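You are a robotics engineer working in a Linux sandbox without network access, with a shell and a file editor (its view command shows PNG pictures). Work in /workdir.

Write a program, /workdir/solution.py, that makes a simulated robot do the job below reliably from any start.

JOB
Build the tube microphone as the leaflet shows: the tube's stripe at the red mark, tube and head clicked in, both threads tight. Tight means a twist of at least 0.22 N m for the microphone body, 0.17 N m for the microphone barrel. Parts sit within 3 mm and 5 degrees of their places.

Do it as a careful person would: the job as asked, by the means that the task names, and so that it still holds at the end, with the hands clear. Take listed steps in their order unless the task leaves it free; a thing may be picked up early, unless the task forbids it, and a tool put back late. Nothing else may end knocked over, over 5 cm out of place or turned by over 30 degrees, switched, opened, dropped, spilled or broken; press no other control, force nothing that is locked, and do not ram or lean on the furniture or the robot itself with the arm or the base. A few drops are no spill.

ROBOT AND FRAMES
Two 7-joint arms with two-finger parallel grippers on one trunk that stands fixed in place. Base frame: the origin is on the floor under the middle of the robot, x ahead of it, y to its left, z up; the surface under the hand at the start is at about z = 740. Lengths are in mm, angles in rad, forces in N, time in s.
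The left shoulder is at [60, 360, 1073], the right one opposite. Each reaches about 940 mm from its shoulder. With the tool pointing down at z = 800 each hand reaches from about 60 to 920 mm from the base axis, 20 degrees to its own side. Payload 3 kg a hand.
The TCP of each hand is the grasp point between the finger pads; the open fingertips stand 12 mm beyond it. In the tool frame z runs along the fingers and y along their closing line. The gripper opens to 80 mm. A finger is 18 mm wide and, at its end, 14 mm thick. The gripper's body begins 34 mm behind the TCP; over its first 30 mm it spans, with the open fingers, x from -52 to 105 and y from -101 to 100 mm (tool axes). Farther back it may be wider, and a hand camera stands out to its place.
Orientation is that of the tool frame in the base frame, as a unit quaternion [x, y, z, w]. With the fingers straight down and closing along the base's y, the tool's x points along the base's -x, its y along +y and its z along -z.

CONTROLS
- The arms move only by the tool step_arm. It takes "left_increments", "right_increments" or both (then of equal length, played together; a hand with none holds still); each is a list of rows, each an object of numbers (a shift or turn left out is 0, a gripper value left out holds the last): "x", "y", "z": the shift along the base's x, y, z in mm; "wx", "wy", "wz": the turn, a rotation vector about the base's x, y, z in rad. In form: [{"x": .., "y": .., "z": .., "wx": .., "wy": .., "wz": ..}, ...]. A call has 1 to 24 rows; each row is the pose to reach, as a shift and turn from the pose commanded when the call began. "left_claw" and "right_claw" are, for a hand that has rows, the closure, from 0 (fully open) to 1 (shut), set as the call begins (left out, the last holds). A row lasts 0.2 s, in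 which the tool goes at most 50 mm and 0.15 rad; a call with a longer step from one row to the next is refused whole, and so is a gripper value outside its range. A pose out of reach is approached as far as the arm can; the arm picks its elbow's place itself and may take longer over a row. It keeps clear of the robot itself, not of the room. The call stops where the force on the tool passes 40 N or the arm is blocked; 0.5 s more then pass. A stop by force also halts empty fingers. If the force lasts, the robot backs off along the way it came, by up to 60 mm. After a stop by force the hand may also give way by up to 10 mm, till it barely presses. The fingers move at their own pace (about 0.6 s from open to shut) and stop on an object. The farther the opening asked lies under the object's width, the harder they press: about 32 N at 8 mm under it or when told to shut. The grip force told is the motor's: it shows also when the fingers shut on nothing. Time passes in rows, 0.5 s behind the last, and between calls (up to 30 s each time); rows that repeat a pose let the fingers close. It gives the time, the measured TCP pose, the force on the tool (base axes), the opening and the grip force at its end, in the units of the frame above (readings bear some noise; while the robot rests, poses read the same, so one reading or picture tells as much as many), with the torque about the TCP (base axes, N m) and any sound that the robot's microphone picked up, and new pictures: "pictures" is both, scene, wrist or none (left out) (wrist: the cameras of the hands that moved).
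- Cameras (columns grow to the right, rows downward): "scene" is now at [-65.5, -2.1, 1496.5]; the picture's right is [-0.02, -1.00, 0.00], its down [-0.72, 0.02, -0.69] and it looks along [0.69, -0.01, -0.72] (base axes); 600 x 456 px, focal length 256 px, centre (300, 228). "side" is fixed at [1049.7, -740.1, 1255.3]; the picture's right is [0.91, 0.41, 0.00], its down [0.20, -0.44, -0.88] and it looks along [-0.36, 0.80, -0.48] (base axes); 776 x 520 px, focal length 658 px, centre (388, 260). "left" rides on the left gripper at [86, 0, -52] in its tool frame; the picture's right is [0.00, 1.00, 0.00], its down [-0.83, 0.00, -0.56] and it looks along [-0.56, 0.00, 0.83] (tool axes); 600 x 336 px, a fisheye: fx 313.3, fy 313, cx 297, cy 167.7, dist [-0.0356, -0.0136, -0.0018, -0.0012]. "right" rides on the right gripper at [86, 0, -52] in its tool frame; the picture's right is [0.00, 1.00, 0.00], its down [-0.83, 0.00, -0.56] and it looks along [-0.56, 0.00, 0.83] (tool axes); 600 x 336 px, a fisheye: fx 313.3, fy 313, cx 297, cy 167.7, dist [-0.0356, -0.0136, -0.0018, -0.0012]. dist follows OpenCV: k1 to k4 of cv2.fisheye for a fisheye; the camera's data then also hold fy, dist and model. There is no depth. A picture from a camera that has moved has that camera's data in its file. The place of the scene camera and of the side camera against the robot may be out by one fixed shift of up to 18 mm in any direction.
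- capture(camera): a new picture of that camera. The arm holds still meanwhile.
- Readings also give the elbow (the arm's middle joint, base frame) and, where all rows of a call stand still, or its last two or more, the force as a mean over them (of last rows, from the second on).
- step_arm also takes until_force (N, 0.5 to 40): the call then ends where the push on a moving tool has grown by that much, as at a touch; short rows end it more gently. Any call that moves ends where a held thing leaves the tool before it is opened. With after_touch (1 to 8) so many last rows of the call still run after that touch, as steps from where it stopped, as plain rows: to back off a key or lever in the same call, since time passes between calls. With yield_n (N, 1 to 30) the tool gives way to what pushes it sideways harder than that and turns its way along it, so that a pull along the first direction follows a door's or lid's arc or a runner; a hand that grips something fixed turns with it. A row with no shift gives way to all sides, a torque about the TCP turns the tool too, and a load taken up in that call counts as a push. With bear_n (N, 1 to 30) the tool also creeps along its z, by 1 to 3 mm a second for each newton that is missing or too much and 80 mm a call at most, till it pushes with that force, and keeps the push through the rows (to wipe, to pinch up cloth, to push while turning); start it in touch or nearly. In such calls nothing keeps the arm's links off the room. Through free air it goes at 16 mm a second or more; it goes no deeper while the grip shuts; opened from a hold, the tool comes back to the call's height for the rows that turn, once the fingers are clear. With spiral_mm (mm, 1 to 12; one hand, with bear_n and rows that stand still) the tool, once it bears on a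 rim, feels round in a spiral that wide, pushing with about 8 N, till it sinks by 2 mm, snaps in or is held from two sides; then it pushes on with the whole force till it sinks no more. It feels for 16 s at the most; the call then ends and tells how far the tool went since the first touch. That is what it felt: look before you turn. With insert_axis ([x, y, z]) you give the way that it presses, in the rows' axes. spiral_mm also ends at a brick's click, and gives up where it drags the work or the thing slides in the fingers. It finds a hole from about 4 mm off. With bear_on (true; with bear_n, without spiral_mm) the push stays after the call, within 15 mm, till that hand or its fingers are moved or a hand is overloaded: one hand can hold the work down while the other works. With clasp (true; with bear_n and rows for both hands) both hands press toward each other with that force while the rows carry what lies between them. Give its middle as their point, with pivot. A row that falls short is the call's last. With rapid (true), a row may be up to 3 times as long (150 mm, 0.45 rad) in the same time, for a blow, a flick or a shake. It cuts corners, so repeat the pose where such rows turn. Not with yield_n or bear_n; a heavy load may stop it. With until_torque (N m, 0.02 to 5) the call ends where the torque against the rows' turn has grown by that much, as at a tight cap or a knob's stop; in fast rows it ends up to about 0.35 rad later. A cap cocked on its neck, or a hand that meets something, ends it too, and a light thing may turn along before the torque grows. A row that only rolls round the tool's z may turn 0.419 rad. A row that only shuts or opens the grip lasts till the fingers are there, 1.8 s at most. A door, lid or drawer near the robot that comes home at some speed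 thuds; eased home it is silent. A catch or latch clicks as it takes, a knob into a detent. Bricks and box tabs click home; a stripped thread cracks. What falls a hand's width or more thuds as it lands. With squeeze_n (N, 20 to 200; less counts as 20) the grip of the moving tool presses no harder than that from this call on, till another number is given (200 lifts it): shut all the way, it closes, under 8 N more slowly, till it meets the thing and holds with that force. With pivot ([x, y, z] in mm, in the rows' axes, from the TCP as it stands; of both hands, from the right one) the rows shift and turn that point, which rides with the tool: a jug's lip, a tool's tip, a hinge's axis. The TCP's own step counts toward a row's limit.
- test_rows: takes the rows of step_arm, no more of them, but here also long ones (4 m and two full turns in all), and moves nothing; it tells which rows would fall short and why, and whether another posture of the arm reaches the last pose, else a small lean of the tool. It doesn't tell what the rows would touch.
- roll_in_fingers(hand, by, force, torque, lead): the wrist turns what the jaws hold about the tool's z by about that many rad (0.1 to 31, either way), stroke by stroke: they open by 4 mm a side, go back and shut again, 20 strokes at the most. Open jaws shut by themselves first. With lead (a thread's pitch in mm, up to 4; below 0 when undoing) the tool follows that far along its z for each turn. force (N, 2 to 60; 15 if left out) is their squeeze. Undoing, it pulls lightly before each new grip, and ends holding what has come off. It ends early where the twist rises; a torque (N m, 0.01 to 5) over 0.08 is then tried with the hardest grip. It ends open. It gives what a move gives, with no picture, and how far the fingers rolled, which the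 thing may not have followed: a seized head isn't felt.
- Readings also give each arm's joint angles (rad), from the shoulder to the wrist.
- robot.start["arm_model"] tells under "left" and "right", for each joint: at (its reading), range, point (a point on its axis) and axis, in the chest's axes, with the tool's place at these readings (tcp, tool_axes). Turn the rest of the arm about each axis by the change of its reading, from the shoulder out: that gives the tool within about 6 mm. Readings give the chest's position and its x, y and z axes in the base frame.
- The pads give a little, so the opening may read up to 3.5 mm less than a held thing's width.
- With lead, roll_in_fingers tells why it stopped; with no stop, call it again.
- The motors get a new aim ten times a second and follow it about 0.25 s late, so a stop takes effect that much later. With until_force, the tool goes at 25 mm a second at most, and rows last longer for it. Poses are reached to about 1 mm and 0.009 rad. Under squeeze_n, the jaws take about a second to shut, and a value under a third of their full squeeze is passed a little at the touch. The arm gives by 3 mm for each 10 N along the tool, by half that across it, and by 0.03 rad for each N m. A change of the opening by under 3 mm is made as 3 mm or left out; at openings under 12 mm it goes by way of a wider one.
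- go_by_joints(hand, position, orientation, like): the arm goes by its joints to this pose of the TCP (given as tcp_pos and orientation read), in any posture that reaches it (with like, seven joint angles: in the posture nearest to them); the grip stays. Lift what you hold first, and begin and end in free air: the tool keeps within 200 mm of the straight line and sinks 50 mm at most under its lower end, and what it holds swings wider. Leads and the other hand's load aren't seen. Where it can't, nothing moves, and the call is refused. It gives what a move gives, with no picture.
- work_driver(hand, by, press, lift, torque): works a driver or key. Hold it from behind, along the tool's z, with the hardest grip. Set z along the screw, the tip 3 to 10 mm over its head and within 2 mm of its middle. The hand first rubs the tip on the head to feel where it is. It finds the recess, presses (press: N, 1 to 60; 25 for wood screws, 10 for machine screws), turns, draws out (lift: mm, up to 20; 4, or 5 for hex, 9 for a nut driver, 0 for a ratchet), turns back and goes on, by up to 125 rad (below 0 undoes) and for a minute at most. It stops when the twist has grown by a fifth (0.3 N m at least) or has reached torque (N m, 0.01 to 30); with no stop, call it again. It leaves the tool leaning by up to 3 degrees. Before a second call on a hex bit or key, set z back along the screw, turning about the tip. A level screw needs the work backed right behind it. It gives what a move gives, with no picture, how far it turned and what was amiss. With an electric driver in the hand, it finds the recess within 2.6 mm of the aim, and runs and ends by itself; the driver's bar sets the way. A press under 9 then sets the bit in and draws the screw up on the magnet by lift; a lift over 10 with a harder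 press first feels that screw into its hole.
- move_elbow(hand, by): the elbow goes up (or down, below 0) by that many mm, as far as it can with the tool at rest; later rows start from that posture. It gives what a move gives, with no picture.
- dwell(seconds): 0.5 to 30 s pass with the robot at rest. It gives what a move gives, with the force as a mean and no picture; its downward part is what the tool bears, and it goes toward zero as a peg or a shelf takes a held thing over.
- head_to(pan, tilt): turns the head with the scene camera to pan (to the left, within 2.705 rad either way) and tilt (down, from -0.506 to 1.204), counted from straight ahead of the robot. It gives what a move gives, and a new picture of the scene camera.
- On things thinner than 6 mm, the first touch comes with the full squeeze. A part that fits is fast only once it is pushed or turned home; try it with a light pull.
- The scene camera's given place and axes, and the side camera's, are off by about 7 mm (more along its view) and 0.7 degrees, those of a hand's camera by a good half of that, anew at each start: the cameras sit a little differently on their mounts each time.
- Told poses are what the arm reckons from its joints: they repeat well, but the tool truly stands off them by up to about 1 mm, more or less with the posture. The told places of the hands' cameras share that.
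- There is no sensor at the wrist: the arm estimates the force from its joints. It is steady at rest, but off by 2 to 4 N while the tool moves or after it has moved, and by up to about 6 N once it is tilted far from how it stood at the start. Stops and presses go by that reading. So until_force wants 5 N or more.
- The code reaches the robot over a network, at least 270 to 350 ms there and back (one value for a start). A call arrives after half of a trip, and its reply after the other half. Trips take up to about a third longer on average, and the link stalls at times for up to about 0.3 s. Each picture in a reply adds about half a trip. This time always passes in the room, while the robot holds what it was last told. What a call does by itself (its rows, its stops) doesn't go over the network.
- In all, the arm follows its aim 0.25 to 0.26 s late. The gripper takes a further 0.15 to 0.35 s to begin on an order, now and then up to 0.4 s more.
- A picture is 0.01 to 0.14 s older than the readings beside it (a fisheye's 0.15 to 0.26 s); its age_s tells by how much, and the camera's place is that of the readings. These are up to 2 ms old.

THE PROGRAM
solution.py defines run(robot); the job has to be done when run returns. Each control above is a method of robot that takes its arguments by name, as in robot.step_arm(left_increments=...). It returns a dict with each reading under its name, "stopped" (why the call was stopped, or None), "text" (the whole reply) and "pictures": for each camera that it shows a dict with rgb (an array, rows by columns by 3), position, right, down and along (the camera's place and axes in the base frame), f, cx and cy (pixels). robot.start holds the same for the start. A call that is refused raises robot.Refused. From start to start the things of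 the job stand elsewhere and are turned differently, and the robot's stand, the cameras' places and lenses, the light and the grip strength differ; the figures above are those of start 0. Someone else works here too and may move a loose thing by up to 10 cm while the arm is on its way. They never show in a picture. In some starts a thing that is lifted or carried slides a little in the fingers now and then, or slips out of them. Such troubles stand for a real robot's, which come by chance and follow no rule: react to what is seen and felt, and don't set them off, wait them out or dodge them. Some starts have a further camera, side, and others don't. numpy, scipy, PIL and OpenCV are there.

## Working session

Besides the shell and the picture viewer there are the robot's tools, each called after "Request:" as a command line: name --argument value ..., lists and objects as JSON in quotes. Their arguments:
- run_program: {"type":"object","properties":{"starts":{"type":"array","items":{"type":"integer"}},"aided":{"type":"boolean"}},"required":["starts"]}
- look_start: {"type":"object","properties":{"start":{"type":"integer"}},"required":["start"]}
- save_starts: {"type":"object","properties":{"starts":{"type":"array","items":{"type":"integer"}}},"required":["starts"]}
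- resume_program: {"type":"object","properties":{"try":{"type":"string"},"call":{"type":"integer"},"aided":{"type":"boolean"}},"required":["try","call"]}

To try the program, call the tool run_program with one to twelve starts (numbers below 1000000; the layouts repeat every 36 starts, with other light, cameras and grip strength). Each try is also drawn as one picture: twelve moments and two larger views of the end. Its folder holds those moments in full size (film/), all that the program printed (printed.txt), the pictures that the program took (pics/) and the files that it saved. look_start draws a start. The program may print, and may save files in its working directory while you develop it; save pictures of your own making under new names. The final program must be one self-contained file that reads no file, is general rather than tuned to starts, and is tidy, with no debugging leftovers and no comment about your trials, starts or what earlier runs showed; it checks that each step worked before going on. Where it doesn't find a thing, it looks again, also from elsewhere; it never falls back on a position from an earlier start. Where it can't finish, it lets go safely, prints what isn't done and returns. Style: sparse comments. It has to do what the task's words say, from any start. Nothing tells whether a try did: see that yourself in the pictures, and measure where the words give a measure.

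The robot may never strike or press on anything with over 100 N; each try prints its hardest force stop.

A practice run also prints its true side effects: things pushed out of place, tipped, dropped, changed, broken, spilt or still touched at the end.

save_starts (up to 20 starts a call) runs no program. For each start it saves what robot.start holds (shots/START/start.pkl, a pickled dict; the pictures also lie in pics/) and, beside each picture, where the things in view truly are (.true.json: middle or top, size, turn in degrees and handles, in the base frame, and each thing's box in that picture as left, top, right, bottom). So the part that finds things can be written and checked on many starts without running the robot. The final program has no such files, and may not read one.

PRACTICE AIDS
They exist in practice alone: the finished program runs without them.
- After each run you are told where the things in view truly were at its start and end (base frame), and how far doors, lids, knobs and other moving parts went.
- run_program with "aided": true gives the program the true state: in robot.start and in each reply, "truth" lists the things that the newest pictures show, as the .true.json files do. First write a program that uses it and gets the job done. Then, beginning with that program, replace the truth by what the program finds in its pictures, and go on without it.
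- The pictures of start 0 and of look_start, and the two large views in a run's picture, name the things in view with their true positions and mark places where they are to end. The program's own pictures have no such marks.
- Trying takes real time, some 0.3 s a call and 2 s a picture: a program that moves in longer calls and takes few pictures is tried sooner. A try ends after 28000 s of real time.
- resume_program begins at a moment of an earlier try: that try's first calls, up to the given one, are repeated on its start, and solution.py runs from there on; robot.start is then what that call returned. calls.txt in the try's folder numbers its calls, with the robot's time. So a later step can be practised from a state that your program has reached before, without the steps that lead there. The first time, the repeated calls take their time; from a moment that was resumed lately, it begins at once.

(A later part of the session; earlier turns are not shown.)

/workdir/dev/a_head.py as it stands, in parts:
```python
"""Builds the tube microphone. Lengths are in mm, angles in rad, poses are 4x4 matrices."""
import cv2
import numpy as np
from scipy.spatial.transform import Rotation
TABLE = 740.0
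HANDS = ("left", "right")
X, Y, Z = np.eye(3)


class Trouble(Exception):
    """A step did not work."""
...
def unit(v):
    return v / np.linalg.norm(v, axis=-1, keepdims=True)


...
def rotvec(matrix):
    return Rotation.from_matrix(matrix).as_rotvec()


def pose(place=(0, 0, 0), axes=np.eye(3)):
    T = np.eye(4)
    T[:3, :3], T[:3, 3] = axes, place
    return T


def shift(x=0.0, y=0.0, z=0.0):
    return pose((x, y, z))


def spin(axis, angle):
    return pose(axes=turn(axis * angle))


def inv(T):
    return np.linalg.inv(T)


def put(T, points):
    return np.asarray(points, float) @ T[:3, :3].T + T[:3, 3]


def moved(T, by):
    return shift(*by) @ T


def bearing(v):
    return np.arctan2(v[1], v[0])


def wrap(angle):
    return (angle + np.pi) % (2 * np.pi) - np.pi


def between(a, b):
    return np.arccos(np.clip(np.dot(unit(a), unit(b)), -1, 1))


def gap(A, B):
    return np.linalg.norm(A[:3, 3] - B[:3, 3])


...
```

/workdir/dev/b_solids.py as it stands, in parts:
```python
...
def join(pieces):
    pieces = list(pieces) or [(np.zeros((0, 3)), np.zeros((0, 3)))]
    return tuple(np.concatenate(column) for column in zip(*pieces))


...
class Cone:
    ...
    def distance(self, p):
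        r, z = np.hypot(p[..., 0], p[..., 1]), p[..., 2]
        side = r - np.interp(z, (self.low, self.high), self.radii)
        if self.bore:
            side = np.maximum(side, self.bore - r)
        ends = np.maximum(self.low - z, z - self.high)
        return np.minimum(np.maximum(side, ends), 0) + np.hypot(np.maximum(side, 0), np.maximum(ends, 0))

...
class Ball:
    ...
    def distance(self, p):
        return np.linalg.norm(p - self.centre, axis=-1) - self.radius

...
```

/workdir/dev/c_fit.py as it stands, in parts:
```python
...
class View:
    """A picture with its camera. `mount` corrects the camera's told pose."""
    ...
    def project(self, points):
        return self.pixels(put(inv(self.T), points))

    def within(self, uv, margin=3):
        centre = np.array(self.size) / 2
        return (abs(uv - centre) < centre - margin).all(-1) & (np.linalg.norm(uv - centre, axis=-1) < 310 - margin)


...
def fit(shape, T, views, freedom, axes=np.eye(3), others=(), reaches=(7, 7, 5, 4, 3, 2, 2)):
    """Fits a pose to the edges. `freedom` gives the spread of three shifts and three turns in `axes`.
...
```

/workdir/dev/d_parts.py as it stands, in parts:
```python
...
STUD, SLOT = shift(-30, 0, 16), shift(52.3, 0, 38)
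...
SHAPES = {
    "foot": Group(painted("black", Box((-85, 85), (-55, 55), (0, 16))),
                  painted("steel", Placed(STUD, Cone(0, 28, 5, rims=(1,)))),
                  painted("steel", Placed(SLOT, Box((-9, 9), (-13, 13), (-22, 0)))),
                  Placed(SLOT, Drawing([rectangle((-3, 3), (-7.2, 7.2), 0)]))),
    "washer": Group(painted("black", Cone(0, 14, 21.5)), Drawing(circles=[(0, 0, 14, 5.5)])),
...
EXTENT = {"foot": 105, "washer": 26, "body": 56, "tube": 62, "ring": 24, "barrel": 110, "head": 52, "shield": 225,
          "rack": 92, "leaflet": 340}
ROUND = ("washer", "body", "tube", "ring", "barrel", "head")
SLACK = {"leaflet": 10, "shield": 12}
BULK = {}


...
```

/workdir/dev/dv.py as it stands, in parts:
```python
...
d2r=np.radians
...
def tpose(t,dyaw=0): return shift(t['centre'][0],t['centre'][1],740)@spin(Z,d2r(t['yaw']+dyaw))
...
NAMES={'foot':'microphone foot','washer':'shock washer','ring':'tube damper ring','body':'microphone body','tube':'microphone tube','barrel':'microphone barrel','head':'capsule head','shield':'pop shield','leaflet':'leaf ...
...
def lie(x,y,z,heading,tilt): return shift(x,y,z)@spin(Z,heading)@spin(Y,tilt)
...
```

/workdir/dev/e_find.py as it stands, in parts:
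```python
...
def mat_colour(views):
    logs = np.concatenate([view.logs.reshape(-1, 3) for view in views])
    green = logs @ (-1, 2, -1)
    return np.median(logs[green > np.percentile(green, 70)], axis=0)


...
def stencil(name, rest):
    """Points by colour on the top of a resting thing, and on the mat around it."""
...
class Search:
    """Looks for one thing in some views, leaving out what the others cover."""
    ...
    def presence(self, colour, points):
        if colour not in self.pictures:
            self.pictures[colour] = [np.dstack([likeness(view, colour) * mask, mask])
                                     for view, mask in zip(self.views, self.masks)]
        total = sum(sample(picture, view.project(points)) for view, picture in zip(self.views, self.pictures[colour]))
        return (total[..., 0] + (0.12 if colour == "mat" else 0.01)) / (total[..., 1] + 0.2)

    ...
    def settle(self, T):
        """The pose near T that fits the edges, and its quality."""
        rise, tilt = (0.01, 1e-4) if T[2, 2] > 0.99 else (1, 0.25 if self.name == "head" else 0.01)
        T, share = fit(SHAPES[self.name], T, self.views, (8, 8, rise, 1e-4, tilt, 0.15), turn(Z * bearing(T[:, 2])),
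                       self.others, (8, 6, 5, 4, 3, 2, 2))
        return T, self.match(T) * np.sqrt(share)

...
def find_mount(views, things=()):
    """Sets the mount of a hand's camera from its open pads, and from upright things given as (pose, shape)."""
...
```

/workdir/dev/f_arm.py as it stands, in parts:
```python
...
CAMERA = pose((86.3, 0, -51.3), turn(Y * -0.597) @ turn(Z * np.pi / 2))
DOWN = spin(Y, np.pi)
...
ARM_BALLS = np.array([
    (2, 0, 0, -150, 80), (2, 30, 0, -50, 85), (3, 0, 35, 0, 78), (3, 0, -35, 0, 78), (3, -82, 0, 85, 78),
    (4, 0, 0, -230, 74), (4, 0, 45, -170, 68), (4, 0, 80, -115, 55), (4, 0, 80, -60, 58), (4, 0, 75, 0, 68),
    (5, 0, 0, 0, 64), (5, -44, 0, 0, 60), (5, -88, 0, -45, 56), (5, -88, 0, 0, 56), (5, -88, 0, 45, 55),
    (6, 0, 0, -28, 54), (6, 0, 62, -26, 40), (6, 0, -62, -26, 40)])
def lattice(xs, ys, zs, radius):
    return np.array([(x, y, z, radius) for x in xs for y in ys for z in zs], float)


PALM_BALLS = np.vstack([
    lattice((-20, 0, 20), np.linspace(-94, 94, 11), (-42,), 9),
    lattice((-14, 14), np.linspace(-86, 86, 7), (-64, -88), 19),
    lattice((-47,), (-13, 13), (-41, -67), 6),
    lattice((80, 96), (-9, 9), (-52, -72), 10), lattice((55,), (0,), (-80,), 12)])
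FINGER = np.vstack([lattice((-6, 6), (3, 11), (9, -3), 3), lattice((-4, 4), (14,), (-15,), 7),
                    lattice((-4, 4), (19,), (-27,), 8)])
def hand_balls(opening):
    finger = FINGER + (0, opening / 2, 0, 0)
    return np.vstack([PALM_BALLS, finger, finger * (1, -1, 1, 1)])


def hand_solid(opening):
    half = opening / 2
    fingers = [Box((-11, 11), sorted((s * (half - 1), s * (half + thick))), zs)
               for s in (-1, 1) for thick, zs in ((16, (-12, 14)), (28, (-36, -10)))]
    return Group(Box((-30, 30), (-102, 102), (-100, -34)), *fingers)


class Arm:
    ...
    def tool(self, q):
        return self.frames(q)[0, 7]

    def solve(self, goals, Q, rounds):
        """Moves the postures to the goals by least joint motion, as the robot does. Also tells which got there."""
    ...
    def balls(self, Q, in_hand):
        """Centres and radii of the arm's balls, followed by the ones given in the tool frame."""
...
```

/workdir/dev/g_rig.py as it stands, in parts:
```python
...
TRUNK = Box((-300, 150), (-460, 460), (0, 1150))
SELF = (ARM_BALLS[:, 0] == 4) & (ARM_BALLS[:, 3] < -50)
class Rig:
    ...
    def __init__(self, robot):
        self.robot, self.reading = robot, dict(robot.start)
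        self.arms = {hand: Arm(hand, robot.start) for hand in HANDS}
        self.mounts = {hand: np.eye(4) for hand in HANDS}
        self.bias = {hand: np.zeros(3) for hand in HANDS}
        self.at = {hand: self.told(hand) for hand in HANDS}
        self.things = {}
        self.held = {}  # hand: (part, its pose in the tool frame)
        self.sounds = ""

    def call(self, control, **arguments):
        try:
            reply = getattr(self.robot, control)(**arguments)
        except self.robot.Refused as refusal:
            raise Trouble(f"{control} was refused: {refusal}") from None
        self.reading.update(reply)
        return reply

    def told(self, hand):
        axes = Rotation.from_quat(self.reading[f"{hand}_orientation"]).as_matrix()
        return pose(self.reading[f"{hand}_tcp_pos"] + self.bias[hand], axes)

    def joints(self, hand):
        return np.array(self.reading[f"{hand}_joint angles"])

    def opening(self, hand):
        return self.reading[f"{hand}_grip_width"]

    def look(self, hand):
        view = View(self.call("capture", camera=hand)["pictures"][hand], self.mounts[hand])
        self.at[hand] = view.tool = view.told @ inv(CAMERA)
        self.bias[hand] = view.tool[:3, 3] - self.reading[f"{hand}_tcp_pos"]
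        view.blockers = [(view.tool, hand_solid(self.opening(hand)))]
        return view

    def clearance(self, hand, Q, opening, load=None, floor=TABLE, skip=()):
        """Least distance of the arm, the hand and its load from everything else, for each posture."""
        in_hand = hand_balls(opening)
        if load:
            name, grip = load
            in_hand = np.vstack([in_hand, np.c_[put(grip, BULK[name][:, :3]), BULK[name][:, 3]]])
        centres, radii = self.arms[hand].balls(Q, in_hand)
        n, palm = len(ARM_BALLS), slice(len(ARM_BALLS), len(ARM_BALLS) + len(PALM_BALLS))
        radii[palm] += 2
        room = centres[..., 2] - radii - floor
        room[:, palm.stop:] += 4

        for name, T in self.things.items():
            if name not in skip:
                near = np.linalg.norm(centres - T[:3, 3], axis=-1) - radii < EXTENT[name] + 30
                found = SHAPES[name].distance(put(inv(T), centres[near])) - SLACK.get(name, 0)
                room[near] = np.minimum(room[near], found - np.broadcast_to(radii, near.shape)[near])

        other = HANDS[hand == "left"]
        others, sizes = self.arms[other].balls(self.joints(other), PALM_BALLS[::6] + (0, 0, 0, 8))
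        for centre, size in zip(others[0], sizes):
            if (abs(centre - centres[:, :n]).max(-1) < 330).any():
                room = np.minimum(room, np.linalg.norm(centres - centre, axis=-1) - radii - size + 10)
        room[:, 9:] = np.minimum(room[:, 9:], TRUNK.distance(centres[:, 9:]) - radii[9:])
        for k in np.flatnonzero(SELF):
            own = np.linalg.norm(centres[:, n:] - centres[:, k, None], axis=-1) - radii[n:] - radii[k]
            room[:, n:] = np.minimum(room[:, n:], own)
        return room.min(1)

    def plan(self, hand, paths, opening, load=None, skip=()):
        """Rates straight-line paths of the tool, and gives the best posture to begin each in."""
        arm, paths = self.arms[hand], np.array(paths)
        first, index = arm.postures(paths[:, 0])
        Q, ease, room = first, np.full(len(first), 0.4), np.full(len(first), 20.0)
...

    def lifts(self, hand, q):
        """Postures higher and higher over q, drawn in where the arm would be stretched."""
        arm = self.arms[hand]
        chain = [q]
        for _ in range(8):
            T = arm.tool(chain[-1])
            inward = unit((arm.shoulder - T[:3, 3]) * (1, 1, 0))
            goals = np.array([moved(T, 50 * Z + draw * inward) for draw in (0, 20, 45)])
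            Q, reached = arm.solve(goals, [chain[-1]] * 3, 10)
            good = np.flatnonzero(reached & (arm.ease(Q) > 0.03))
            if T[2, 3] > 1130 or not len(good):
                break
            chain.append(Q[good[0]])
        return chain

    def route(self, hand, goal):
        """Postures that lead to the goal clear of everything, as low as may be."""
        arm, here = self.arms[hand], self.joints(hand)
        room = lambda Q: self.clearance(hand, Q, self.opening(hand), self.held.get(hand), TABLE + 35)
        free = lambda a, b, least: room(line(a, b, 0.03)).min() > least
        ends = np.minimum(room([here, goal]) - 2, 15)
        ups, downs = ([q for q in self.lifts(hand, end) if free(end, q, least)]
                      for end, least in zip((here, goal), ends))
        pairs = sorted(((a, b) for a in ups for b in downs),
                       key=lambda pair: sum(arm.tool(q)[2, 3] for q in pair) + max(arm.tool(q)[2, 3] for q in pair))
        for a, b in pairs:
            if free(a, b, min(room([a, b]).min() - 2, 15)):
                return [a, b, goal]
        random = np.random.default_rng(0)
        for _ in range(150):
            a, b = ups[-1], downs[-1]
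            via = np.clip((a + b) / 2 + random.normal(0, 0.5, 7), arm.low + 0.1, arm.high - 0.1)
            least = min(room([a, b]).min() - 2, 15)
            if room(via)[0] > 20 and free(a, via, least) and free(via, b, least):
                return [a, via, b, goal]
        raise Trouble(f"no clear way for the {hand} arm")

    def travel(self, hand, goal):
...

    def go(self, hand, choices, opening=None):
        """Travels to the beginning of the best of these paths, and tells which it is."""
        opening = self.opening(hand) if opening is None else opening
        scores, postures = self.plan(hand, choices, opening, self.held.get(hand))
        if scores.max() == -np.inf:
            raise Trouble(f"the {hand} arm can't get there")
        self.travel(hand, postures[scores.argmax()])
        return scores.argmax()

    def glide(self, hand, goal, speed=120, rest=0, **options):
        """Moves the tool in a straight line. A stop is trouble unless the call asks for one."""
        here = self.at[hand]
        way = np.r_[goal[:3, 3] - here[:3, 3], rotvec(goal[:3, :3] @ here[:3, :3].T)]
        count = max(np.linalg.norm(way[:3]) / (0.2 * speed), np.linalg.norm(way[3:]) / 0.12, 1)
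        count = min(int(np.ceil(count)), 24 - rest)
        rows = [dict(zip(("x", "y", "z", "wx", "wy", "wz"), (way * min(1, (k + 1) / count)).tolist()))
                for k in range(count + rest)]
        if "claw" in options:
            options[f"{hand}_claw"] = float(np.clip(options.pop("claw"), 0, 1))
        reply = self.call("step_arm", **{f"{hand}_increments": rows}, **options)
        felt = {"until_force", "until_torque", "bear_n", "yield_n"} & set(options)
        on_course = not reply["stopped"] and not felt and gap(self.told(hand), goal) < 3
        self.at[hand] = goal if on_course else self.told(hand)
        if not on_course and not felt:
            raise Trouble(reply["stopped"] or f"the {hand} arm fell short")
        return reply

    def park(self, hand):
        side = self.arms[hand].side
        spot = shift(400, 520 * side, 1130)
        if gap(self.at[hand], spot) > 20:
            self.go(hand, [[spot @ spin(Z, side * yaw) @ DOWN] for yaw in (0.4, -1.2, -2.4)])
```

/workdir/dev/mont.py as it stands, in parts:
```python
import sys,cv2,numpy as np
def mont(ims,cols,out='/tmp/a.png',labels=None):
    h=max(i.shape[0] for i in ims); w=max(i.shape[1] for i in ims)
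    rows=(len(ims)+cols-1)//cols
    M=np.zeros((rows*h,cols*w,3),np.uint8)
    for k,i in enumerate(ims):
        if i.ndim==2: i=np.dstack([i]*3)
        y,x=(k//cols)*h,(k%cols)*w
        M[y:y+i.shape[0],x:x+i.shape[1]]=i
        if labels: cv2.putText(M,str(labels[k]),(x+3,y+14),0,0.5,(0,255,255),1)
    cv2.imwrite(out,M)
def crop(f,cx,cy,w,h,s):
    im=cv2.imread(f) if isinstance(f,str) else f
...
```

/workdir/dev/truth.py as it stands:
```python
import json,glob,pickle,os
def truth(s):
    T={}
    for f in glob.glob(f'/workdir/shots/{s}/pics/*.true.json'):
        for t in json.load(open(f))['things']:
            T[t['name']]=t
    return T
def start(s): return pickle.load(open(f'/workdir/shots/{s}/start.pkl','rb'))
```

View /tmp/a.png

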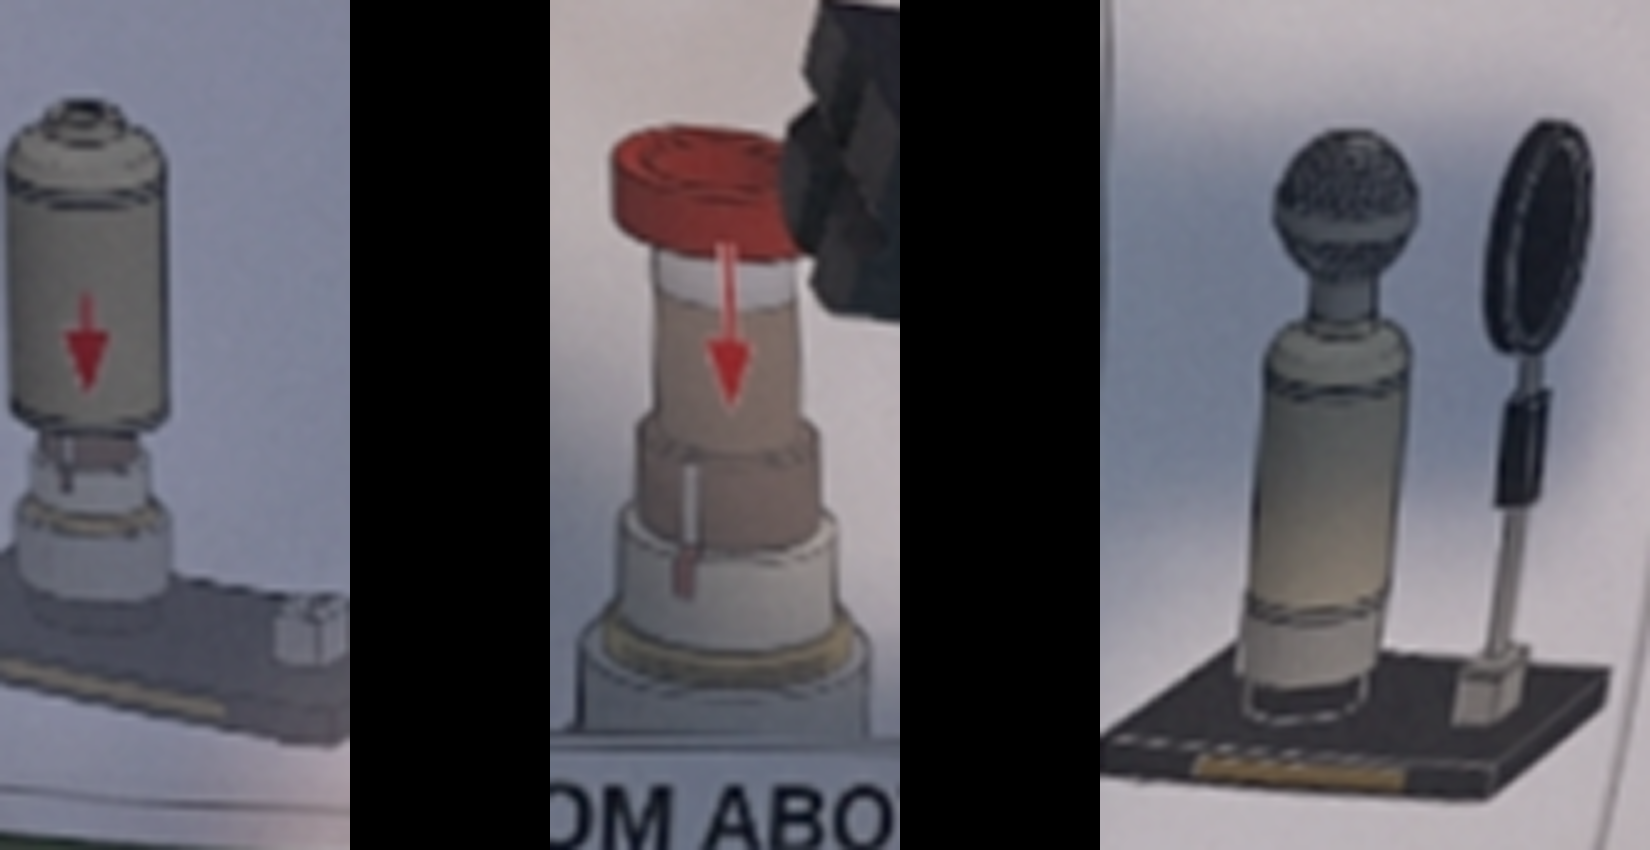

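```bash
cd /workdir; python3 - <<'E'
s=open('/workdir/dev/d_parts.py').read()
s=s.replace("BULK = {}\n","")
s+='''

def bulk(name):
    """Small balls that line a part."""
    span = np.arange(-220, 221, 10)
    points = np.stack(np.meshgrid(span, span, span + 5), -1).reshape(-1, 3)
    points = points[abs(SHAPES[name].distance(points) + 3) < 5]
    return np.c_[points, np.full(len(points), 5)]


BULK = {name: bulk(name) for name in (*ROUND, "foot", "shield")}
'''
open('/workdir/dev/d_parts.py','w').write(s)

s=open('/workdir/dev/g_rig.py').read()
a=s.index('    def look(self, hand):'); b=s.index('    def lifts(self, hand, q):')
s=s[:a]+'''    def look(self, hand):
        view = View(self.call("capture", camera=hand)["pictures"][hand], self.mounts[hand])
        self.at[hand] = view.tool = view.told @ inv(CAMERA)
        self.bias[hand] = view.tool[:3, 3] - self.reading[f"{hand}_tcp_pos"]
        view.opening, view.cast = self.opening(hand), self.casts[hand]
        view.blockers = [(view.tool, hand_solid(view.opening))]
        return view

    def clearance(self, hand, Q, opening, load=None, floor=TABLE, skip=(), partner=None):
        """Least distance of the arm, the hand and its load from everything else, for each posture."""
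        in_hand = hand_balls(opening)
        n, palm, fingers = np.cumsum([len(ARM_BALLS), len(PALM_BALLS), 2 * len(FINGER)])
        if load:
            name, grip = load
            in_hand = np.vstack([in_hand, np.c_[put(grip, BULK[name][:, :3]), BULK[name][:, 3]]])
        centres, radii = self.arms[hand].balls(Q, in_hand)
        radii[n:palm] += 2
        room = centres[..., 2] - radii - floor
        room[:, palm:] += 1
        room[:, fingers:] += 10

        other, things = OTHER[hand], dict(self.things)
        if other in self.held and other not in skip:
            things[self.held[other][0]] = self.at[other] @ self.held[other][1]
        for name, T in things.items():
            if name not in skip:
                near = np.linalg.norm(centres - T[:3, 3], axis=-1) - radii < EXTENT[name] + 30
                found = SHAPES[name].distance(put(inv(T), centres[near])) - SLACK.get(name, 0)
                room[near] = np.minimum(room[near], found - np.broadcast_to(radii, near.shape)[near])
        for box in self.fences:
            room = np.minimum(room, box.distance(centres) - radii)

        if other not in skip:
            others, sizes = self.arms[other].balls(self.joints(other) if partner is None else partner, OUTER_BALLS)
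            for centre, size in zip(others[0], sizes):
                if (abs(centre - centres[:, :n]).max(-1) < 330).any():
                    room = np.minimum(room, np.linalg.norm(centres - centre, axis=-1) - radii - size)
        room[:, 9:] = np.minimum(room[:, 9:], TRUNK.distance(centres[:, 9:]) - radii[9:])
        for k in np.flatnonzero(SELF):
            own = np.linalg.norm(centres[:, n:] - centres[:, k, None], axis=-1) - radii[n:] - radii[k]
            room[:, n:] = np.minimum(room[:, n:], own)
        return room.min(1)

    def plan(self, hand, paths, opening, load=None, **options):
        """Rates straight-line paths of the tool, and gives the best posture to begin each in."""
        arm, paths = self.arms[hand], np.array(paths)
        first, index = arm.postures(paths[:, 0])
        Q, ease, room = first, np.full(len(first), 0.4), np.full(len(first), 20.0)
        for k in range(paths.shape[1]):
            if len(Q):
                Q, reached = arm.solve(paths[index, k], Q, 8)
                ease = np.minimum(ease, arm.ease(Q))
                keep = reached & (ease > 0.06)
                if keep.any():
                    room[keep] = np.minimum(room[keep], self.clearance(hand, Q[keep], opening, load, **options))
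                keep &= room > 0
                first, index, Q, ease, room = (a[keep] for a in (first, index, Q, ease, room))
        merit = (np.sqrt(ease / 0.4) + np.sqrt(room / 20) - 0.1 * abs(first[:, 4])
                 - 0.03 * abs(first - self.joints(hand)).max(1))
        scores, postures = np.full(len(paths), -np.inf), np.zeros((len(paths), 7))
        order = np.argsort(merit)
        scores[index[order]], postures[index[order]] = merit[order], first[order]
        return scores, postures

'''+s[b:]
s=s.replace("self.held.get(hand), TABLE + 35)","self.held.get(hand), TABLE + 40)")
s=s.replace('''        self.things = {}
''','''        self.casts = dict.fromkeys(HANDS)
        self.things, self.fences = {}, []
''')
a=s.index('    def go(self, hand'); b=s.index('    def glide(')
s=s[:a]+'''    def go(self, hand, paths, costs=0.0, **options):
        """Travels to the beginning of the best of these paths, and tells which it is."""
        scores, postures = self.plan(hand, paths, self.opening(hand), self.held.get(hand), **options)
        best = np.argmax(scores - costs)
        if scores[best] == -np.inf:
            raise Trouble(f"the {hand} arm can't get there")
        self.travel(hand, postures[best])
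        return best

'''+s[b:]
s=s.replace('''    def park(self, hand):''','''    def jaws(self, hand, opening, **options):
        return self.glide(hand, self.at[hand], rest=2, claw=1 - opening / 80, **options)

    def park(self, hand):''')
s=s.replace("spin(Z, side * yaw) @ DOWN] for yaw in (0.4, -1.2, -2.4)])","spin(Z, side * yaw) @ DOWN] for yaw in (0.4, -1.2, -2.4)])\n")
open('/workdir/dev/g_rig.py','w').write(s.rstrip()+'\n')
s=open('/workdir/dev/a_head.py').read()
s=s.replace('HANDS = ("left", "right")\n','HANDS = ("left", "right")\nOTHER = {"left": "right", "right": "left"}\n')
open('/workdir/dev/a_head.py','w').write(s)
s=open('/workdir/dev/f_arm.py').read()
s=s.replace('''FINGER = np''','''OUTER_BALLS = np.vstack([lattice((0,), np.linspace(-80, 80, 5), (-66,), 32), [(88, 0, -64, 24), (-32, 0, -56, 22)]])
FINGER = np''')
open('/workdir/dev/f_arm.py','w').write(s)
E
cat > dev/h_scout.py <<'E'


# ---------------------------------------------------------------- keeping track of the things

def aim(eye, target, right):
    """The tool pose that puts the hand's camera at the eye, looking at the target."""
    z = unit(np.subtract(target, eye))
    x = unit(right - z * (right @ z))
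    return pose(eye, np.c_[x, np.cross(z, x), z]) @ inv(CAMERA)


def rolled_like(T, model):
    """The pose turned about its own z to lie nearest to the model."""
    twist = T[:3, :3].T @ model[:3, :3]
    return T @ spin(Z, np.arctan2(twist[1, 0] - twist[0, 1], twist[0, 0] + twist[1, 1]))


class Scout(Rig):
    def known(self, *but):
        return [(T, SHAPES[name]) for name, T in self.things.items() if name not in but]

    def overview(self):
        """Pictures of the whole table from both hands, taken high above it."""
        views = {}
        for hand in HANDS:
            self.park(OTHER[hand])
            self.jaws(hand, 80)
            views[hand] = []
            for x, y in ((430, 340), (430, 40), (730, 40), (730, 340)):
                eye = np.array([x, y * self.arms[hand].side, 1160.0])
                near = x < 600
                self.go(hand, [[aim(eye, (520 if near else 720, 0.94 * eye[1], TABLE), Y if near else -Y)]])
                views[hand].append(self.look(hand))
        return views

    def survey(self):
        for hand in HANDS:
            self.glide(hand, moved(self.at[hand], max(1110 - self.at[hand][2, 3], 0) * Z))
        by_hand = self.overview()
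        for hand, views in by_hand.items():
            self.casts[hand], self.mounts[hand] = mat_colour(views), find_mount(views)
            for view in views:
                view.cast = self.casts[hand]
        views = by_hand["left"] + by_hand["right"]
        for name in ("leaflet", "rack", "foot", "ring", "barrel", "body", "tube", "head", "washer"):
            self.things[name], quality = Search(name, views, self.known()).best()
            if name == "rack":
                self.things["shield"] = self.things["rack"] @ shift(-62, 0, 2)
        for hand, views in by_hand.items():
            upright = [(self.things[name], SHAPES[name]) for name in ("foot", "rack", "ring", "body", "washer")]
            self.mounts[hand] = find_mount(views, upright)

    def spot(self, name, views, radius=40):
        """Looks for a part on the table near its last place. Tells whether it is there."""
        search, last = Search(name, views, self.known(name)), self.things[name]
        T, quality = max(search.settle(last), search.best(last[:2, 3] - radius, last[:2, 3] + radius),
                         key=lambda result: result[1])
        if quality > 0.25:
            self.things[name] = T
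        return quality > 0.25
E
cat > dev/i_hands.py <<'E'


# ---------------------------------------------------------------- taking and passing parts

# Height of the grasp point on a part, and the width there: from its top end, and from its side.
END_GRIP = {"foot": (20, 10), "washer": (13, 43), "body": (20, 52), "tube": (38, 27), "ring": (13, 39),
            "barrel": (76, 52), "head": (1, 50), "shield": (212, 10)}
SIDE_GRIP = {"tube": (8, 33), "barrel": (26, 52), "head": (-32, 23)}
PLAY = 16
YAWS = np.linspace(0, 2 * np.pi, 24, endpoint=False)


def grasp(height, yaw=0.0, lean=0.0):
    """A tool pose in a part's frame. It leans about the closing line; -pi/2 puts the camera by the lower end."""
    return spin(Z, yaw) @ shift(z=height) @ DOWN @ spin(Y, lean)


def backed(T, *distances):
    return [T @ shift(z=-distance) for distance in distances]


def end_grasps(name):
    height = END_GRIP[name][0]
    base, yaws = STUD if name == "foot" else np.eye(4), (0, np.pi) if name == "shield" else YAWS
    return [(base @ grasp(height + 6 * abs(lean) * (height < 15), yaw, lean), 1.5 * abs(lean))
            for yaw in yaws for lean in (0, -0.15, 0.15, -0.3, 0.3, -0.45, 0.45)]


def side_grasps(name, flips=(-1,)):
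    height = SIDE_GRIP[name][0]
    return [(grasp(height, yaw, flip * (np.pi / 2 + lean)), abs(lean) + 2 * abs(np.sin(yaw)))
            for yaw in YAWS for flip in flips for lean in (0, -0.15, 0.15, 0.3, 0.5, 0.7)]


class Hands(Scout):
    def choose(self, name, grasps, width, hands=HANDS):
        """The hand that can best take a part, with the grasps that are worth a try, or None."""
        T = self.things[name]
        closed = hand_balls(width + 4)
        fits = lambda G: (SHAPES[name].distance(put(G, closed[:, :3])) - closed[:, 3]).min() > 0
        grasps = [(G, cost) for G, cost in grasps if (T @ G)[2, 2] < -0.6 and fits(G)]
        if not grasps:
            return None
        paths, costs = [backed(T @ G, 80, 40, 15, 0) for G, _ in grasps], np.array([cost for _, cost in grasps])
        scores = {hand: self.plan(hand, paths, width + PLAY, skip=(OTHER[hand],))[0] - costs for hand in hands}
        hand = max(hands, key=lambda hand: scores[hand].max())
        good = [grasps[k] for k in np.flatnonzero(scores[hand] > -np.inf)]
        return (hand, good, width) if good else None

    def shut_on(self, hand, name, width):
        self.jaws(hand, max(width - (4 if name == "ring" else 12), 0))
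        if abs(self.opening(hand) - width + 1.5) > 4:
            raise Trouble(f"the fingers missed the {name}")

    def pick(self, name, hand, grasps, width):
        self.park(OTHER[hand])
        self.jaws(hand, width + PLAY)
        before = self.things[name]
        G = grasps[self.go(hand, [backed(before @ G, 80, 40, 15, 0) for G, _ in grasps], [c for _, c in grasps])][0]
        if not self.sight(hand, name):
            raise Trouble(f"the {name} isn't where it was")
        T = rolled_like(self.things[name], before) if name in ROUND else self.things[name]
        if gap(T, before) > 8 or np.linalg.norm(rotvec(T[:3, :3].T @ before[:3, :3])) > 0.2:
            raise Trouble(f"the {name} lies otherwise than it did")
        self.glide(hand, T @ G @ shift(z=-70))
        self.glide(hand, T @ G @ shift(z=-30))
        self.glide(hand, T @ G, 25, until_force=12)
        if gap(self.at[hand], T @ G) > 4:
            raise Trouble(f"the fingers met something on their way to the {name}")
        self.shut_on(hand, name, width)
        self.held[hand] = name, inv(self.told(hand)) @ T
        del self.things[name]

    def sight(self, hand, name):
        view = self.look(hand)
        if name == "shield":
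            self.things[name], share = fit(SHAPES[name], self.things[name], [view], (4, 4, 0.1, 0.003, 0.003, 0.02),
                                           others=self.known(name, "rack"))
            return share > 0.3
        return self.spot(name, [view])

    def raise_load(self, hand, by=30):
        self.glide(hand, moved(self.at[hand], by * Z), 60)

    def check_load(self, hand, view=None):
        """Finds how the part now sits in the fingers."""
        name, grip = self.held[hand]
        view = view or self.look(hand)
        T, share = fit(SHAPES[name], view.tool @ grip, [view], (2, 0.3, 2, 0.003, 0.04, 0.003), view.tool[:3, :3])
        self.held[hand] = name, inv(view.tool) @ T
        return share

    def hand_over(self, giver):
        """Passes a part held from its side to the other hand, which takes it by its top end."""
        taker = OTHER[giver]
        self.check_load(giver)
        name, grip = self.held[giver]
        height, width = END_GRIP[name]
        held_at = lambda grip: rolled_like(grip, inv(grasp(0, 0, -np.pi / 2))) @ grasp(height, np.pi)
        side = self.arms[taker].side
        sites = np.array([shift(x, y, z) @ spin(Z, yaw - side * np.pi / 2) @ grasp(0, 0, -np.pi / 4)
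                          for x in range(450, 751, 60) for y in range(-200, 201, 100) for z in (845, 885, 940)
                          for yaw in (-0.5, 0, 0.5)])
        offers = sites @ inv(held_at(grip))
        giving, first = self.plan(giver, [backed(T, 0, 50, 100) for T in offers], 60, (name, grip), skip=(taker,))
        sites, offers, giving, first = (a[giving > -np.inf] for a in (sites, offers, giving, first))
        if not len(sites):
            raise Trouble(f"there is no room to pass the {name}")
        taking, _ = self.plan(taker, [backed(T, 80, 40, 0) for T in sites], width + PLAY, skip=(giver,))
        merit = giving + taking - (sites[:, 2, 3] - TABLE) / 150
        for k in np.argsort(-merit)[:12]:
            if self.plan(taker, [backed(sites[k], 80, 40, 0)], width + PLAY, partner=first[k], skip=(name,))[0][0] > -np.inf:
                break
        else:
            raise Trouble(f"there is no room to pass the {name}")
        self.travel(giver, first[k])
        self.jaws(taker, width + PLAY)
        self.check_load(giver)
        goal = self.at[giver] @ held_at(self.held[giver][1])
        self.go(taker, [backed(goal, 80, 40, 0)])
        view = self.look(taker)
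        T, share = fit(SHAPES[name], self.at[giver] @ self.held[giver][1], [view], (2, 2, 1.5, 0.003, 0.02, 0.003), goal[:3, :3],
                       [(self.at[giver], hand_solid(self.opening(giver)))])
        goal = self.at[giver] @ held_at(inv(self.at[giver]) @ T)
        self.glide(taker, goal @ shift(z=-70))
        self.glide(taker, goal @ shift(z=-30))
        self.glide(taker, goal, 25, until_force=10)
        if gap(self.at[taker], goal) > 4:
            raise Trouble(f"the fingers met something on their way to the {name}")
        self.shut_on(taker, name, width)
        self.held[taker] = name, inv(self.told(taker)) @ T
        del self.held[giver]
        self.jaws(giver, 80)
        self.glide(giver, self.at[giver] @ shift(z=-80))
        return taker

    def take(self, name):
        """Gets a part into a hand that holds it by its top end."""
        choice = self.choose(name, end_grasps(name), END_GRIP[name][1])
        if choice:
            self.pick(name, *choice)
            self.raise_load(choice[0])
            return choice[0]
        choice = name in SIDE_GRIP and self.choose(name, side_grasps(name), SIDE_GRIP[name][1])
        if choice:
            self.pick(name, *choice)
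            self.raise_load(choice[0])
            return self.hand_over(choice[0])
        raise Trouble(f"no hand can take the {name}")
E
cat > /tmp/off.py <<'E'
exec(open('/workdir/dev/dv.py').read())
import time
class R:
    Refused=Exception
def world(s):
    r=R(); r.start=start(s); j=Hands(r); t=truth(s)
    for n in('foot','washer','ring','leaflet','body'):
        if NAMES[n] in t: j.things[n]=tpose(t[NAMES[n]])
    j.things['shield']=tpose(t[NAMES['shield']])@shift(z=2); j.things['rack']=j.things['shield']@shift(-62,0,-2)@spin(Z,np.pi)
    for n,mid,dy in(('tube',22,-61),('barrel',52,180),('head',-11,180)):
        k=t[NAMES[n]]; h=d2r(k['yaw']+dy)
        if n=='head' and k['tilt']>95: h=bearing((np.array(k['centre'])-j.things['rack'][:3,3])*(1,0,0))
        j.things[n]=lie(*k['centre'],h,d2r(k['tilt']))@shift(z=-mid)
    return j
if __name__=='__main__':
  for s in range(int(sys.argv[1]),36,2):
    j=world(s); out=[]; t0=time.time()
    for n in('foot','washer','body','tube','ring','barrel','head','shield'):
        c=j.choose(n,side_grasps(n),SIDE_GRIP[n][1]) if n in SIDE_GRIP else j.choose(n,end_grasps(n),END_GRIP[n][1])
        if not c and n in SIDE_GRIP: c2=j.choose(n,side_grasps(n,(1,)),SIDE_GRIP[n][1]); out.append(n+(' FLIP' if c2 else ' NONE'))
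        elif not c: out.append(n+' NONE')
        elif min(x for _,x in c[1])>0.01: out.append(f"{n} {c[0][0]} {min(x for _,x in c[1]):.2f}")
        if n!='foot': del j.things[n]
    print(s,round(time.time()-t0),' | '.join(out),flush=True)
E
python3 /tmp/off.py 0 & python3 /tmp/off.py 1; wait
```

```text
0 1 foot l 0.22 | ring r 0.22 | head NONE | shield NONE
1 1 shield NONE
3 1 foot r 0.45 | barrel l 0.15 | head l 0.15 | shield NONE
2 1 ring l 0.45 | head l 0.15 | shield NONE
4 1 head l 0.15 | shield NONE
5 1 head NONE | shield NONE
6 2 shield NONE
7 2 shield NONE
8 1 shield NONE
9 1 head l 0.52 | shield NONE
10 1 washer r 0.68 | ring l 0.22 | shield NONE
11 1 shield NONE
12 2 head r 0.50 | shield NONE
13 1 tube r 0.15 | shield NONE
15 1 washer NONE | tube FLIP | head NONE | shield NONE
14 1 barrel r 0.52 | head l 0.15 | shield NONE
17 1 washer r 0.68 | head l 0.15 | shield NONE
16 1 washer l 0.22 | head FLIP | shield NONE
18 1 shield NONE
19 1 ring l 0.22 | barrel NONE | shield NONE
20 1 foot l 0.45 | shield NONE
21 1 tube NONE | shield NONE
22 1 tube NONE | head r 0.15 | shield NONE
23 1 shield NONE
24 1 ring r 0.68 | head l 0.52 | shield NONE
25 1 head NONE | shield NONE
26 1 barrel NONE | shield NONE
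27 1 shield NONE
28 1 washer l 0.45 | barrel r 0.15 | shield NONE
29 1 head r 0.15 | shield NONE
30 2 tube NONE | head NONE | shield NONE
31 2 head FLIP | shield NONE
32 1 body r 0.22 | tube NONE | head NONE | shield NONE
33 1 head NONE | shield NONE
34 1 tube NONE | shield NONE
35 1 shield NONE
```

```bash
cd /workdir; python3 - <<'E'
s=open('/workdir/dev/i_hands.py').read()
s=s.replace("self.plan(hand, paths, width + PLAY, skip=(OTHER[hand],))","self.plan(hand, paths, width + PLAY, skip=(OTHER[hand], name))")
s=s.replace("for G, _ in grasps], [c for _, c in grasps])][0]","for G, _ in grasps], [c for _, c in grasps], skip=(name,))][0]")
open('/workdir/dev/i_hands.py','w').write(s)
E
cat > /tmp/off2.py <<'E'
exec(open('/tmp/off.py').read().split("if __name__")[0])
for s,n in [(0,'head'),(5,'head'),(15,'washer'),(15,'head'),(19,'barrel'),(21,'tube'),(22,'tube'),(25,'head'),(26,'barrel'),(30,'tube'),(30,'head'),(32,'tube'),(32,'head'),(33,'head'),(34,'tube')]:
    j=world(s); order=['washer','body','tube','ring','barrel','head']
    for k in order[:order.index(n)]: del j.things[k]
    T=j.things[n]; near={k:int(SHAPES[k].distance(put(inv(A),put(T,BULK[n][:,:3]))).min()) for k,A in j.things.items() if k!=n}
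    print(s,n,T[:3,3].astype(int),'heading',int(np.degrees(bearing(T[:,2]))),int(np.degrees(between(T[:3,2],Z))),'reach',[int(np.hypot(T[0,3]-60,T[1,3]-y)) for y in(360,-360)],{k:d for k,d in near.items() if d<110})
E
python3 /tmp/off2.py
```

```text
0 head [541 226 764] heading 26 67 reach [499, 758] {'leaflet': 66, 'shield': 81, 'rack': 3}
5 head [ 692 -452  765] heading -105 89 reach [1029, 638] {'shield': 18, 'rack': 6}
15 washer [854 -21 740] heading 0 0 reach [880, 863] {}
15 head [564 431 765] heading 177 89 reach [509, 938] {'shield': 20, 'rack': 6}
19 barrel [ 909 -152  766] heading 175 89 reach [992, 874] {'foot': 63}
21 tube [541 165 758] heading 89 96 reach [519, 712] {'leaflet': 32, 'shield': 107, 'rack': 12}
22 tube [ 768 -204  758] heading -77 96 reach [905, 724] {'leaflet': 54, 'shield': 53, 'rack': 24, 'head': 69}
25 head [ 906 -315  764] heading -19 67 reach [1082, 847] {'rack': 82}
26 barrel [906 -74 766] heading -165 89 reach [951, 893] {'foot': 109}
30 tube [554 249 762] heading 146 102 reach [506, 785] {'leaflet': 53, 'shield': 106, 'rack': 5, 'head': 37}
30 head [502 347 765] heading -87 89 reach [442, 834] {'leaflet': 64, 'shield': 60, 'rack': 41}
32 tube [413 221 758] heading -8 96 reach [379, 680] {'leaflet': 50, 'rack': 96}
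32 head [647 259 765] heading -55 89 reach [595, 854] {'foot': 108, 'shield': 34, 'rack': 6}
33 head [659 428 765] heading 45 89 reach [603, 990] {'shield': 54, 'rack': 13}
34 tube [ 754 -342  758] heading 122 96 reach [987, 694] {'foot': 95, 'rack': 3, 'head': 106}
```

```bash
cd /workdir; cat > /tmp/hd.py <<'E'
exec(open('/workdir/dev/dv.py').read())
out={};ims=[];lab=[]
for s in range(36):
    st=start(s); t=truth(s); views=[]
    for c,p in st['pictures'].items():
        v=View(p); v.cast=mat_colour([v]); v.c=c
        if c in HANDS: v.tool=v.told@inv(CAMERA); v.blockers=[(v.tool,hand_solid(80))]; v.opening=80
        views.append(v)
    for n,mid,dy in(('tube',22,-61),('head',-11,180)):
        k=t[NAMES[n]]; c=np.array(k['centre'])
        if n=='head' and k['tilt']==90: out[s,n]=d2r(k['yaw']+180); continue
        hs=np.arange(0,6.28,.0873); sc=np.zeros(len(hs)); rest=lie(0,0,c[2]-740,0,d2r(k['tilt']))@shift(z=-mid); marks=stencil(n,rest)
        for v in views:
            S=Search(n,[v],[])
            offs=np.stack(np.meshgrid(*[np.arange(-15,16,3.)]*2,[0]),-1).reshape(-1,1,3)
            if not v.within(v.project(c),15): continue
            sc+=[np.prod([S.presence(col,put(shift(c[0],c[1],740)@spin(Z,h),p)+offs).mean(1) for col,p in marks.items()],0).max() for h in hs]
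        out[s,n]=hs[sc.argmax()]
        print(s,n,int(np.degrees(wrap(out[s,n]-d2r(k['yaw'])))),k['tilt'],round(sc.max(),2),end=' | ')
pickle.dump(out,open('/workdir/dev/headings.pkl','wb'))
E
python3 /tmp/hd.py
```

```text
0 tube 28 96 1.25 | 0 head -80 67 0.25 | 1 tube -70 96 1.2 | 2 tube -53 96 1.21 | 3 tube -119 96 1.18 | 4 tube -51 96 1.35 | 5 tube -65 96 0.36 | 6 tube -156 96 1.49 | 7 tube 0 96 1.42 | 7 head 16 126 0.55 | 8 tube -44 96 0.98 | 9 tube -39 96 1.06 | 10 tube -26 96 0.95 | 11 tube -76 96 0.92 | 12 tube 66 96 1.34 | 13 tube -76 96 0.76 | 14 tube -60 96 1.16 | 14 head 111 127 0.53 | 15 tube -54 96 0.87 | 16 tube -5 96 1.05 | 17 tube -61 96 1.22 | 18 tube -69 96 1.09 | 19 tube -59 96 1.19 | 20 tube -137 96 1.18 | 21 tube -24 96 0.48 | 22 tube 21 96 0.74 | 22 head 4 91 0.52 | 23 tube -75 96 1.03 | 24 tube -104 96 1.11 | 25 tube -20 96 0.82 | 25 head 35 67 0.59 | 26 tube -47 96 0.7 | 27 tube 93 96 0.64 | 28 tube -46 96 0.5 | 29 tube 1 96 0.79 | 30 tube 23 102 1.15 | 31 tube -75 96 1.22 | 32 tube 32 96 0.71 | 33 tube -136 96 1.11 | 34 tube -77 96 0.77 | 34 head 137 127 0.33 | 35 tube -55 96 1.25 | 
```

```bash
cd /workdir; python3 - <<'E'
s=open('/workdir/dev/i_hands.py').read()
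a=s.index('def end_grasps'); b=s.index('    def shut_on')
s=s[:a]+'''def end_grasps(name, leans=(0, 0.15, 0.3, 0.45)):
    height, width = END_GRIP[name]
    base, yaws = STUD if name == "foot" else np.eye(4), (0, np.pi) if name == "shield" else YAWS
    return [Grasp(base @ grasp(height + min(8 * abs(lean), 3) * (height < 15), yaw, lean), width, 1.5 * abs(lean))
            for yaw in yaws for lean in {*leans, *np.negative(leans)}]


def side_grasps(name):
    height, width = SIDE_GRIP[name]
    return [Grasp(grasp(height, yaw, -np.pi / 2 - lean), width, abs(lean) + 2 * abs(np.sin(yaw)))
            for yaw in YAWS for lean in (0, -0.15, 0.15, 0.3, 0.5)]


def any_grasps(name, T):
    """Grasps that will do to bring a part to a better place."""
    leans = np.arange(-0.75, 0.76, 0.25)
    over = lambda height, yaws, rolls, width: [
        Grasp(inv(T) @ shift(*put(T, height * Z)) @ grasp(0, yaw, lean) @ spin(X, roll), width, abs(lean) + 2 * abs(roll))
        for yaw in yaws for lean in leans for roll in rolls]
    if name == "head":
        return over(0, YAWS, (-0.25, 0, 0.25), 50)
    if T[2, 2] > 0.9:
        return end_grasps(name, leans)
    spans = {"tube": ((8, 33), (28, 27), (40, 27)), "barrel": ((20, 52), (50, 52), (72, 52)), "body": ((13, 52),)}[name]
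    grasps = [Grasp(grasp(height, yaw, flip * np.pi / 2 + lean) @ shift(z=-3), width, abs(lean) + 2 * abs(np.sin(yaw)))
              for height, width in spans for yaw in YAWS for flip in (-1, 1) for lean in leans]
    if name == "tube":
        grasps += over(22, bearing(T[:, 2]) + np.array([-0.5, 0.5]) * np.pi, (0,), 71)
    return grasps


class Hands(Scout):
    def choose(self, name, grasps, play=PLAY):
        """The hand that can best take a part, with its best grasp, or None."""
        T, options = self.things[name], []
        for width in {g.width for g in grasps}:
            closed, opening = hand_balls(width + 4), min(width + play, 80)
            fit_for = [g for g in grasps if g.width == width and (T @ g.pose)[2, 2] < -0.6
                       and (SHAPES[name].distance(put(g.pose, closed[:, :3])) > closed[:, 3]).all()]
            for hand in HANDS if fit_for else ():
                paths = [backed(T @ g.pose, 80, 40, 15, 0) for g in fit_for]
                scores, postures = self.plan(hand, paths, opening, skip=(OTHER[hand], name))
                options += [(score - g.cost, Choice(hand, g, opening, q))
                            for score, g, q in zip(scores, fit_for, postures) if score > -np.inf]
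        return max(options, key=lambda option: option[0])[1] if options else None

'''+s[b:]
s=s.replace('''YAWS = np.linspace(0, 2 * np.pi, 24, endpoint=False)
''','''YAWS = np.linspace(0, 2 * np.pi, 24, endpoint=False)
Grasp = namedtuple("Grasp", "pose width cost")
Choice = namedtuple("Choice", "hand grasp opening posture")
''')
open('/workdir/dev/i_hands.py','w').write(s)
s=open('/workdir/dev/a_head.py').read()
s=s.replace("import cv2\n","from collections import namedtuple\n\nimport cv2\n")
open('/workdir/dev/a_head.py','w').write(s)
s=open('/tmp/off.py').read()
s=s[:s.index("if __name__")].replace("h=d2r(k['yaw']+dy)","h=pickle.load(open('/workdir/dev/headings.pkl','rb')).get((s,n),d2r(k['yaw']+dy))").replace("        if n=='head' and k['tilt']>95: h=bearing((np.array(k['centre'])-j.things['rack'][:3,3])*(1,0,0))\n","")
s+='''if __name__=='__main__':
  for s in range(int(sys.argv[1]),36,2):
    j=world(s); out=[]; t0=time.time()
    for n in('foot','washer','body','tube','ring','barrel','head','shield'):
        c=j.choose(n,side_grasps(n) if n in SIDE_GRIP else end_grasps(n))
        if not c and n in ROUND:
            c=j.choose(n,any_grasps(n,j.things[n])); k='fetch'
            if not c: c=j.choose(n,any_grasps(n,j.things[n]),8); k='TIGHT'
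            out.append(f"{n} {k} w{c.grasp.width} {c.grasp.cost:.2f}" if c else n+' NONE')
        elif not c: out.append(n+' NONE')
        elif n=='shield' and c.grasp.cost>0: out.append(f"{n} {c.grasp.cost:.2f}")
        if n!='foot': del j.things[n]
    if out: print(s,round(time.time()-t0),' | '.join(out),flush=True)
'''
open('/tmp/off.py','w').write(s); open('/workdir/dev/off.py','w').write(s)
E
python3 /tmp/off.py 0 & python3 /tmp/off.py 1; wait
```

```text
1 1 shield NONE
0 2 head fetch w50 0.25 | shield NONE
3 1 shield NONE
2 1 shield NONE
5 1 head fetch w50 0.25 | shield NONE
4 1 shield NONE
7 2 shield NONE
6 2 shield NONE
9 1 shield NONE
8 1 shield NONE
11 1 shield NONE
10 1 shield NONE
13 1 shield NONE
12 1 shield NONE
14 1 shield NONE
15 1 washer fetch w43 0.75 | tube fetch w27 0.25 | head fetch w50 0.50 | shield NONE
17 1 shield NONE
16 2 head fetch w50 0.00 | shield NONE
18 1 shield NONE
19 2 barrel fetch w52 0.25 | shield NONE
20 1 shield NONE
21 2 tube NONE | shield NONE
22 2 tube NONE | head fetch w50 0.25 | shield NONE
23 1 shield NONE
24 1 shield NONE
25 1 head fetch w50 0.25 | shield NONE
26 1 barrel fetch w52 0.25 | shield NONE
27 1 shield NONE
28 1 shield NONE
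29 1 shield NONE
30 2 tube fetch w27 0.25 | head fetch w50 0.25 | shield NONE
31 2 head fetch w50 0.00 | shield NONE
32 1 tube fetch w27 0.00 | head fetch w50 0.25 | shield NONE
33 1 head fetch w50 0.25 | shield NONE
34 1 tube fetch w27 0.00 | shield NONE
35 1 shield NONE
```

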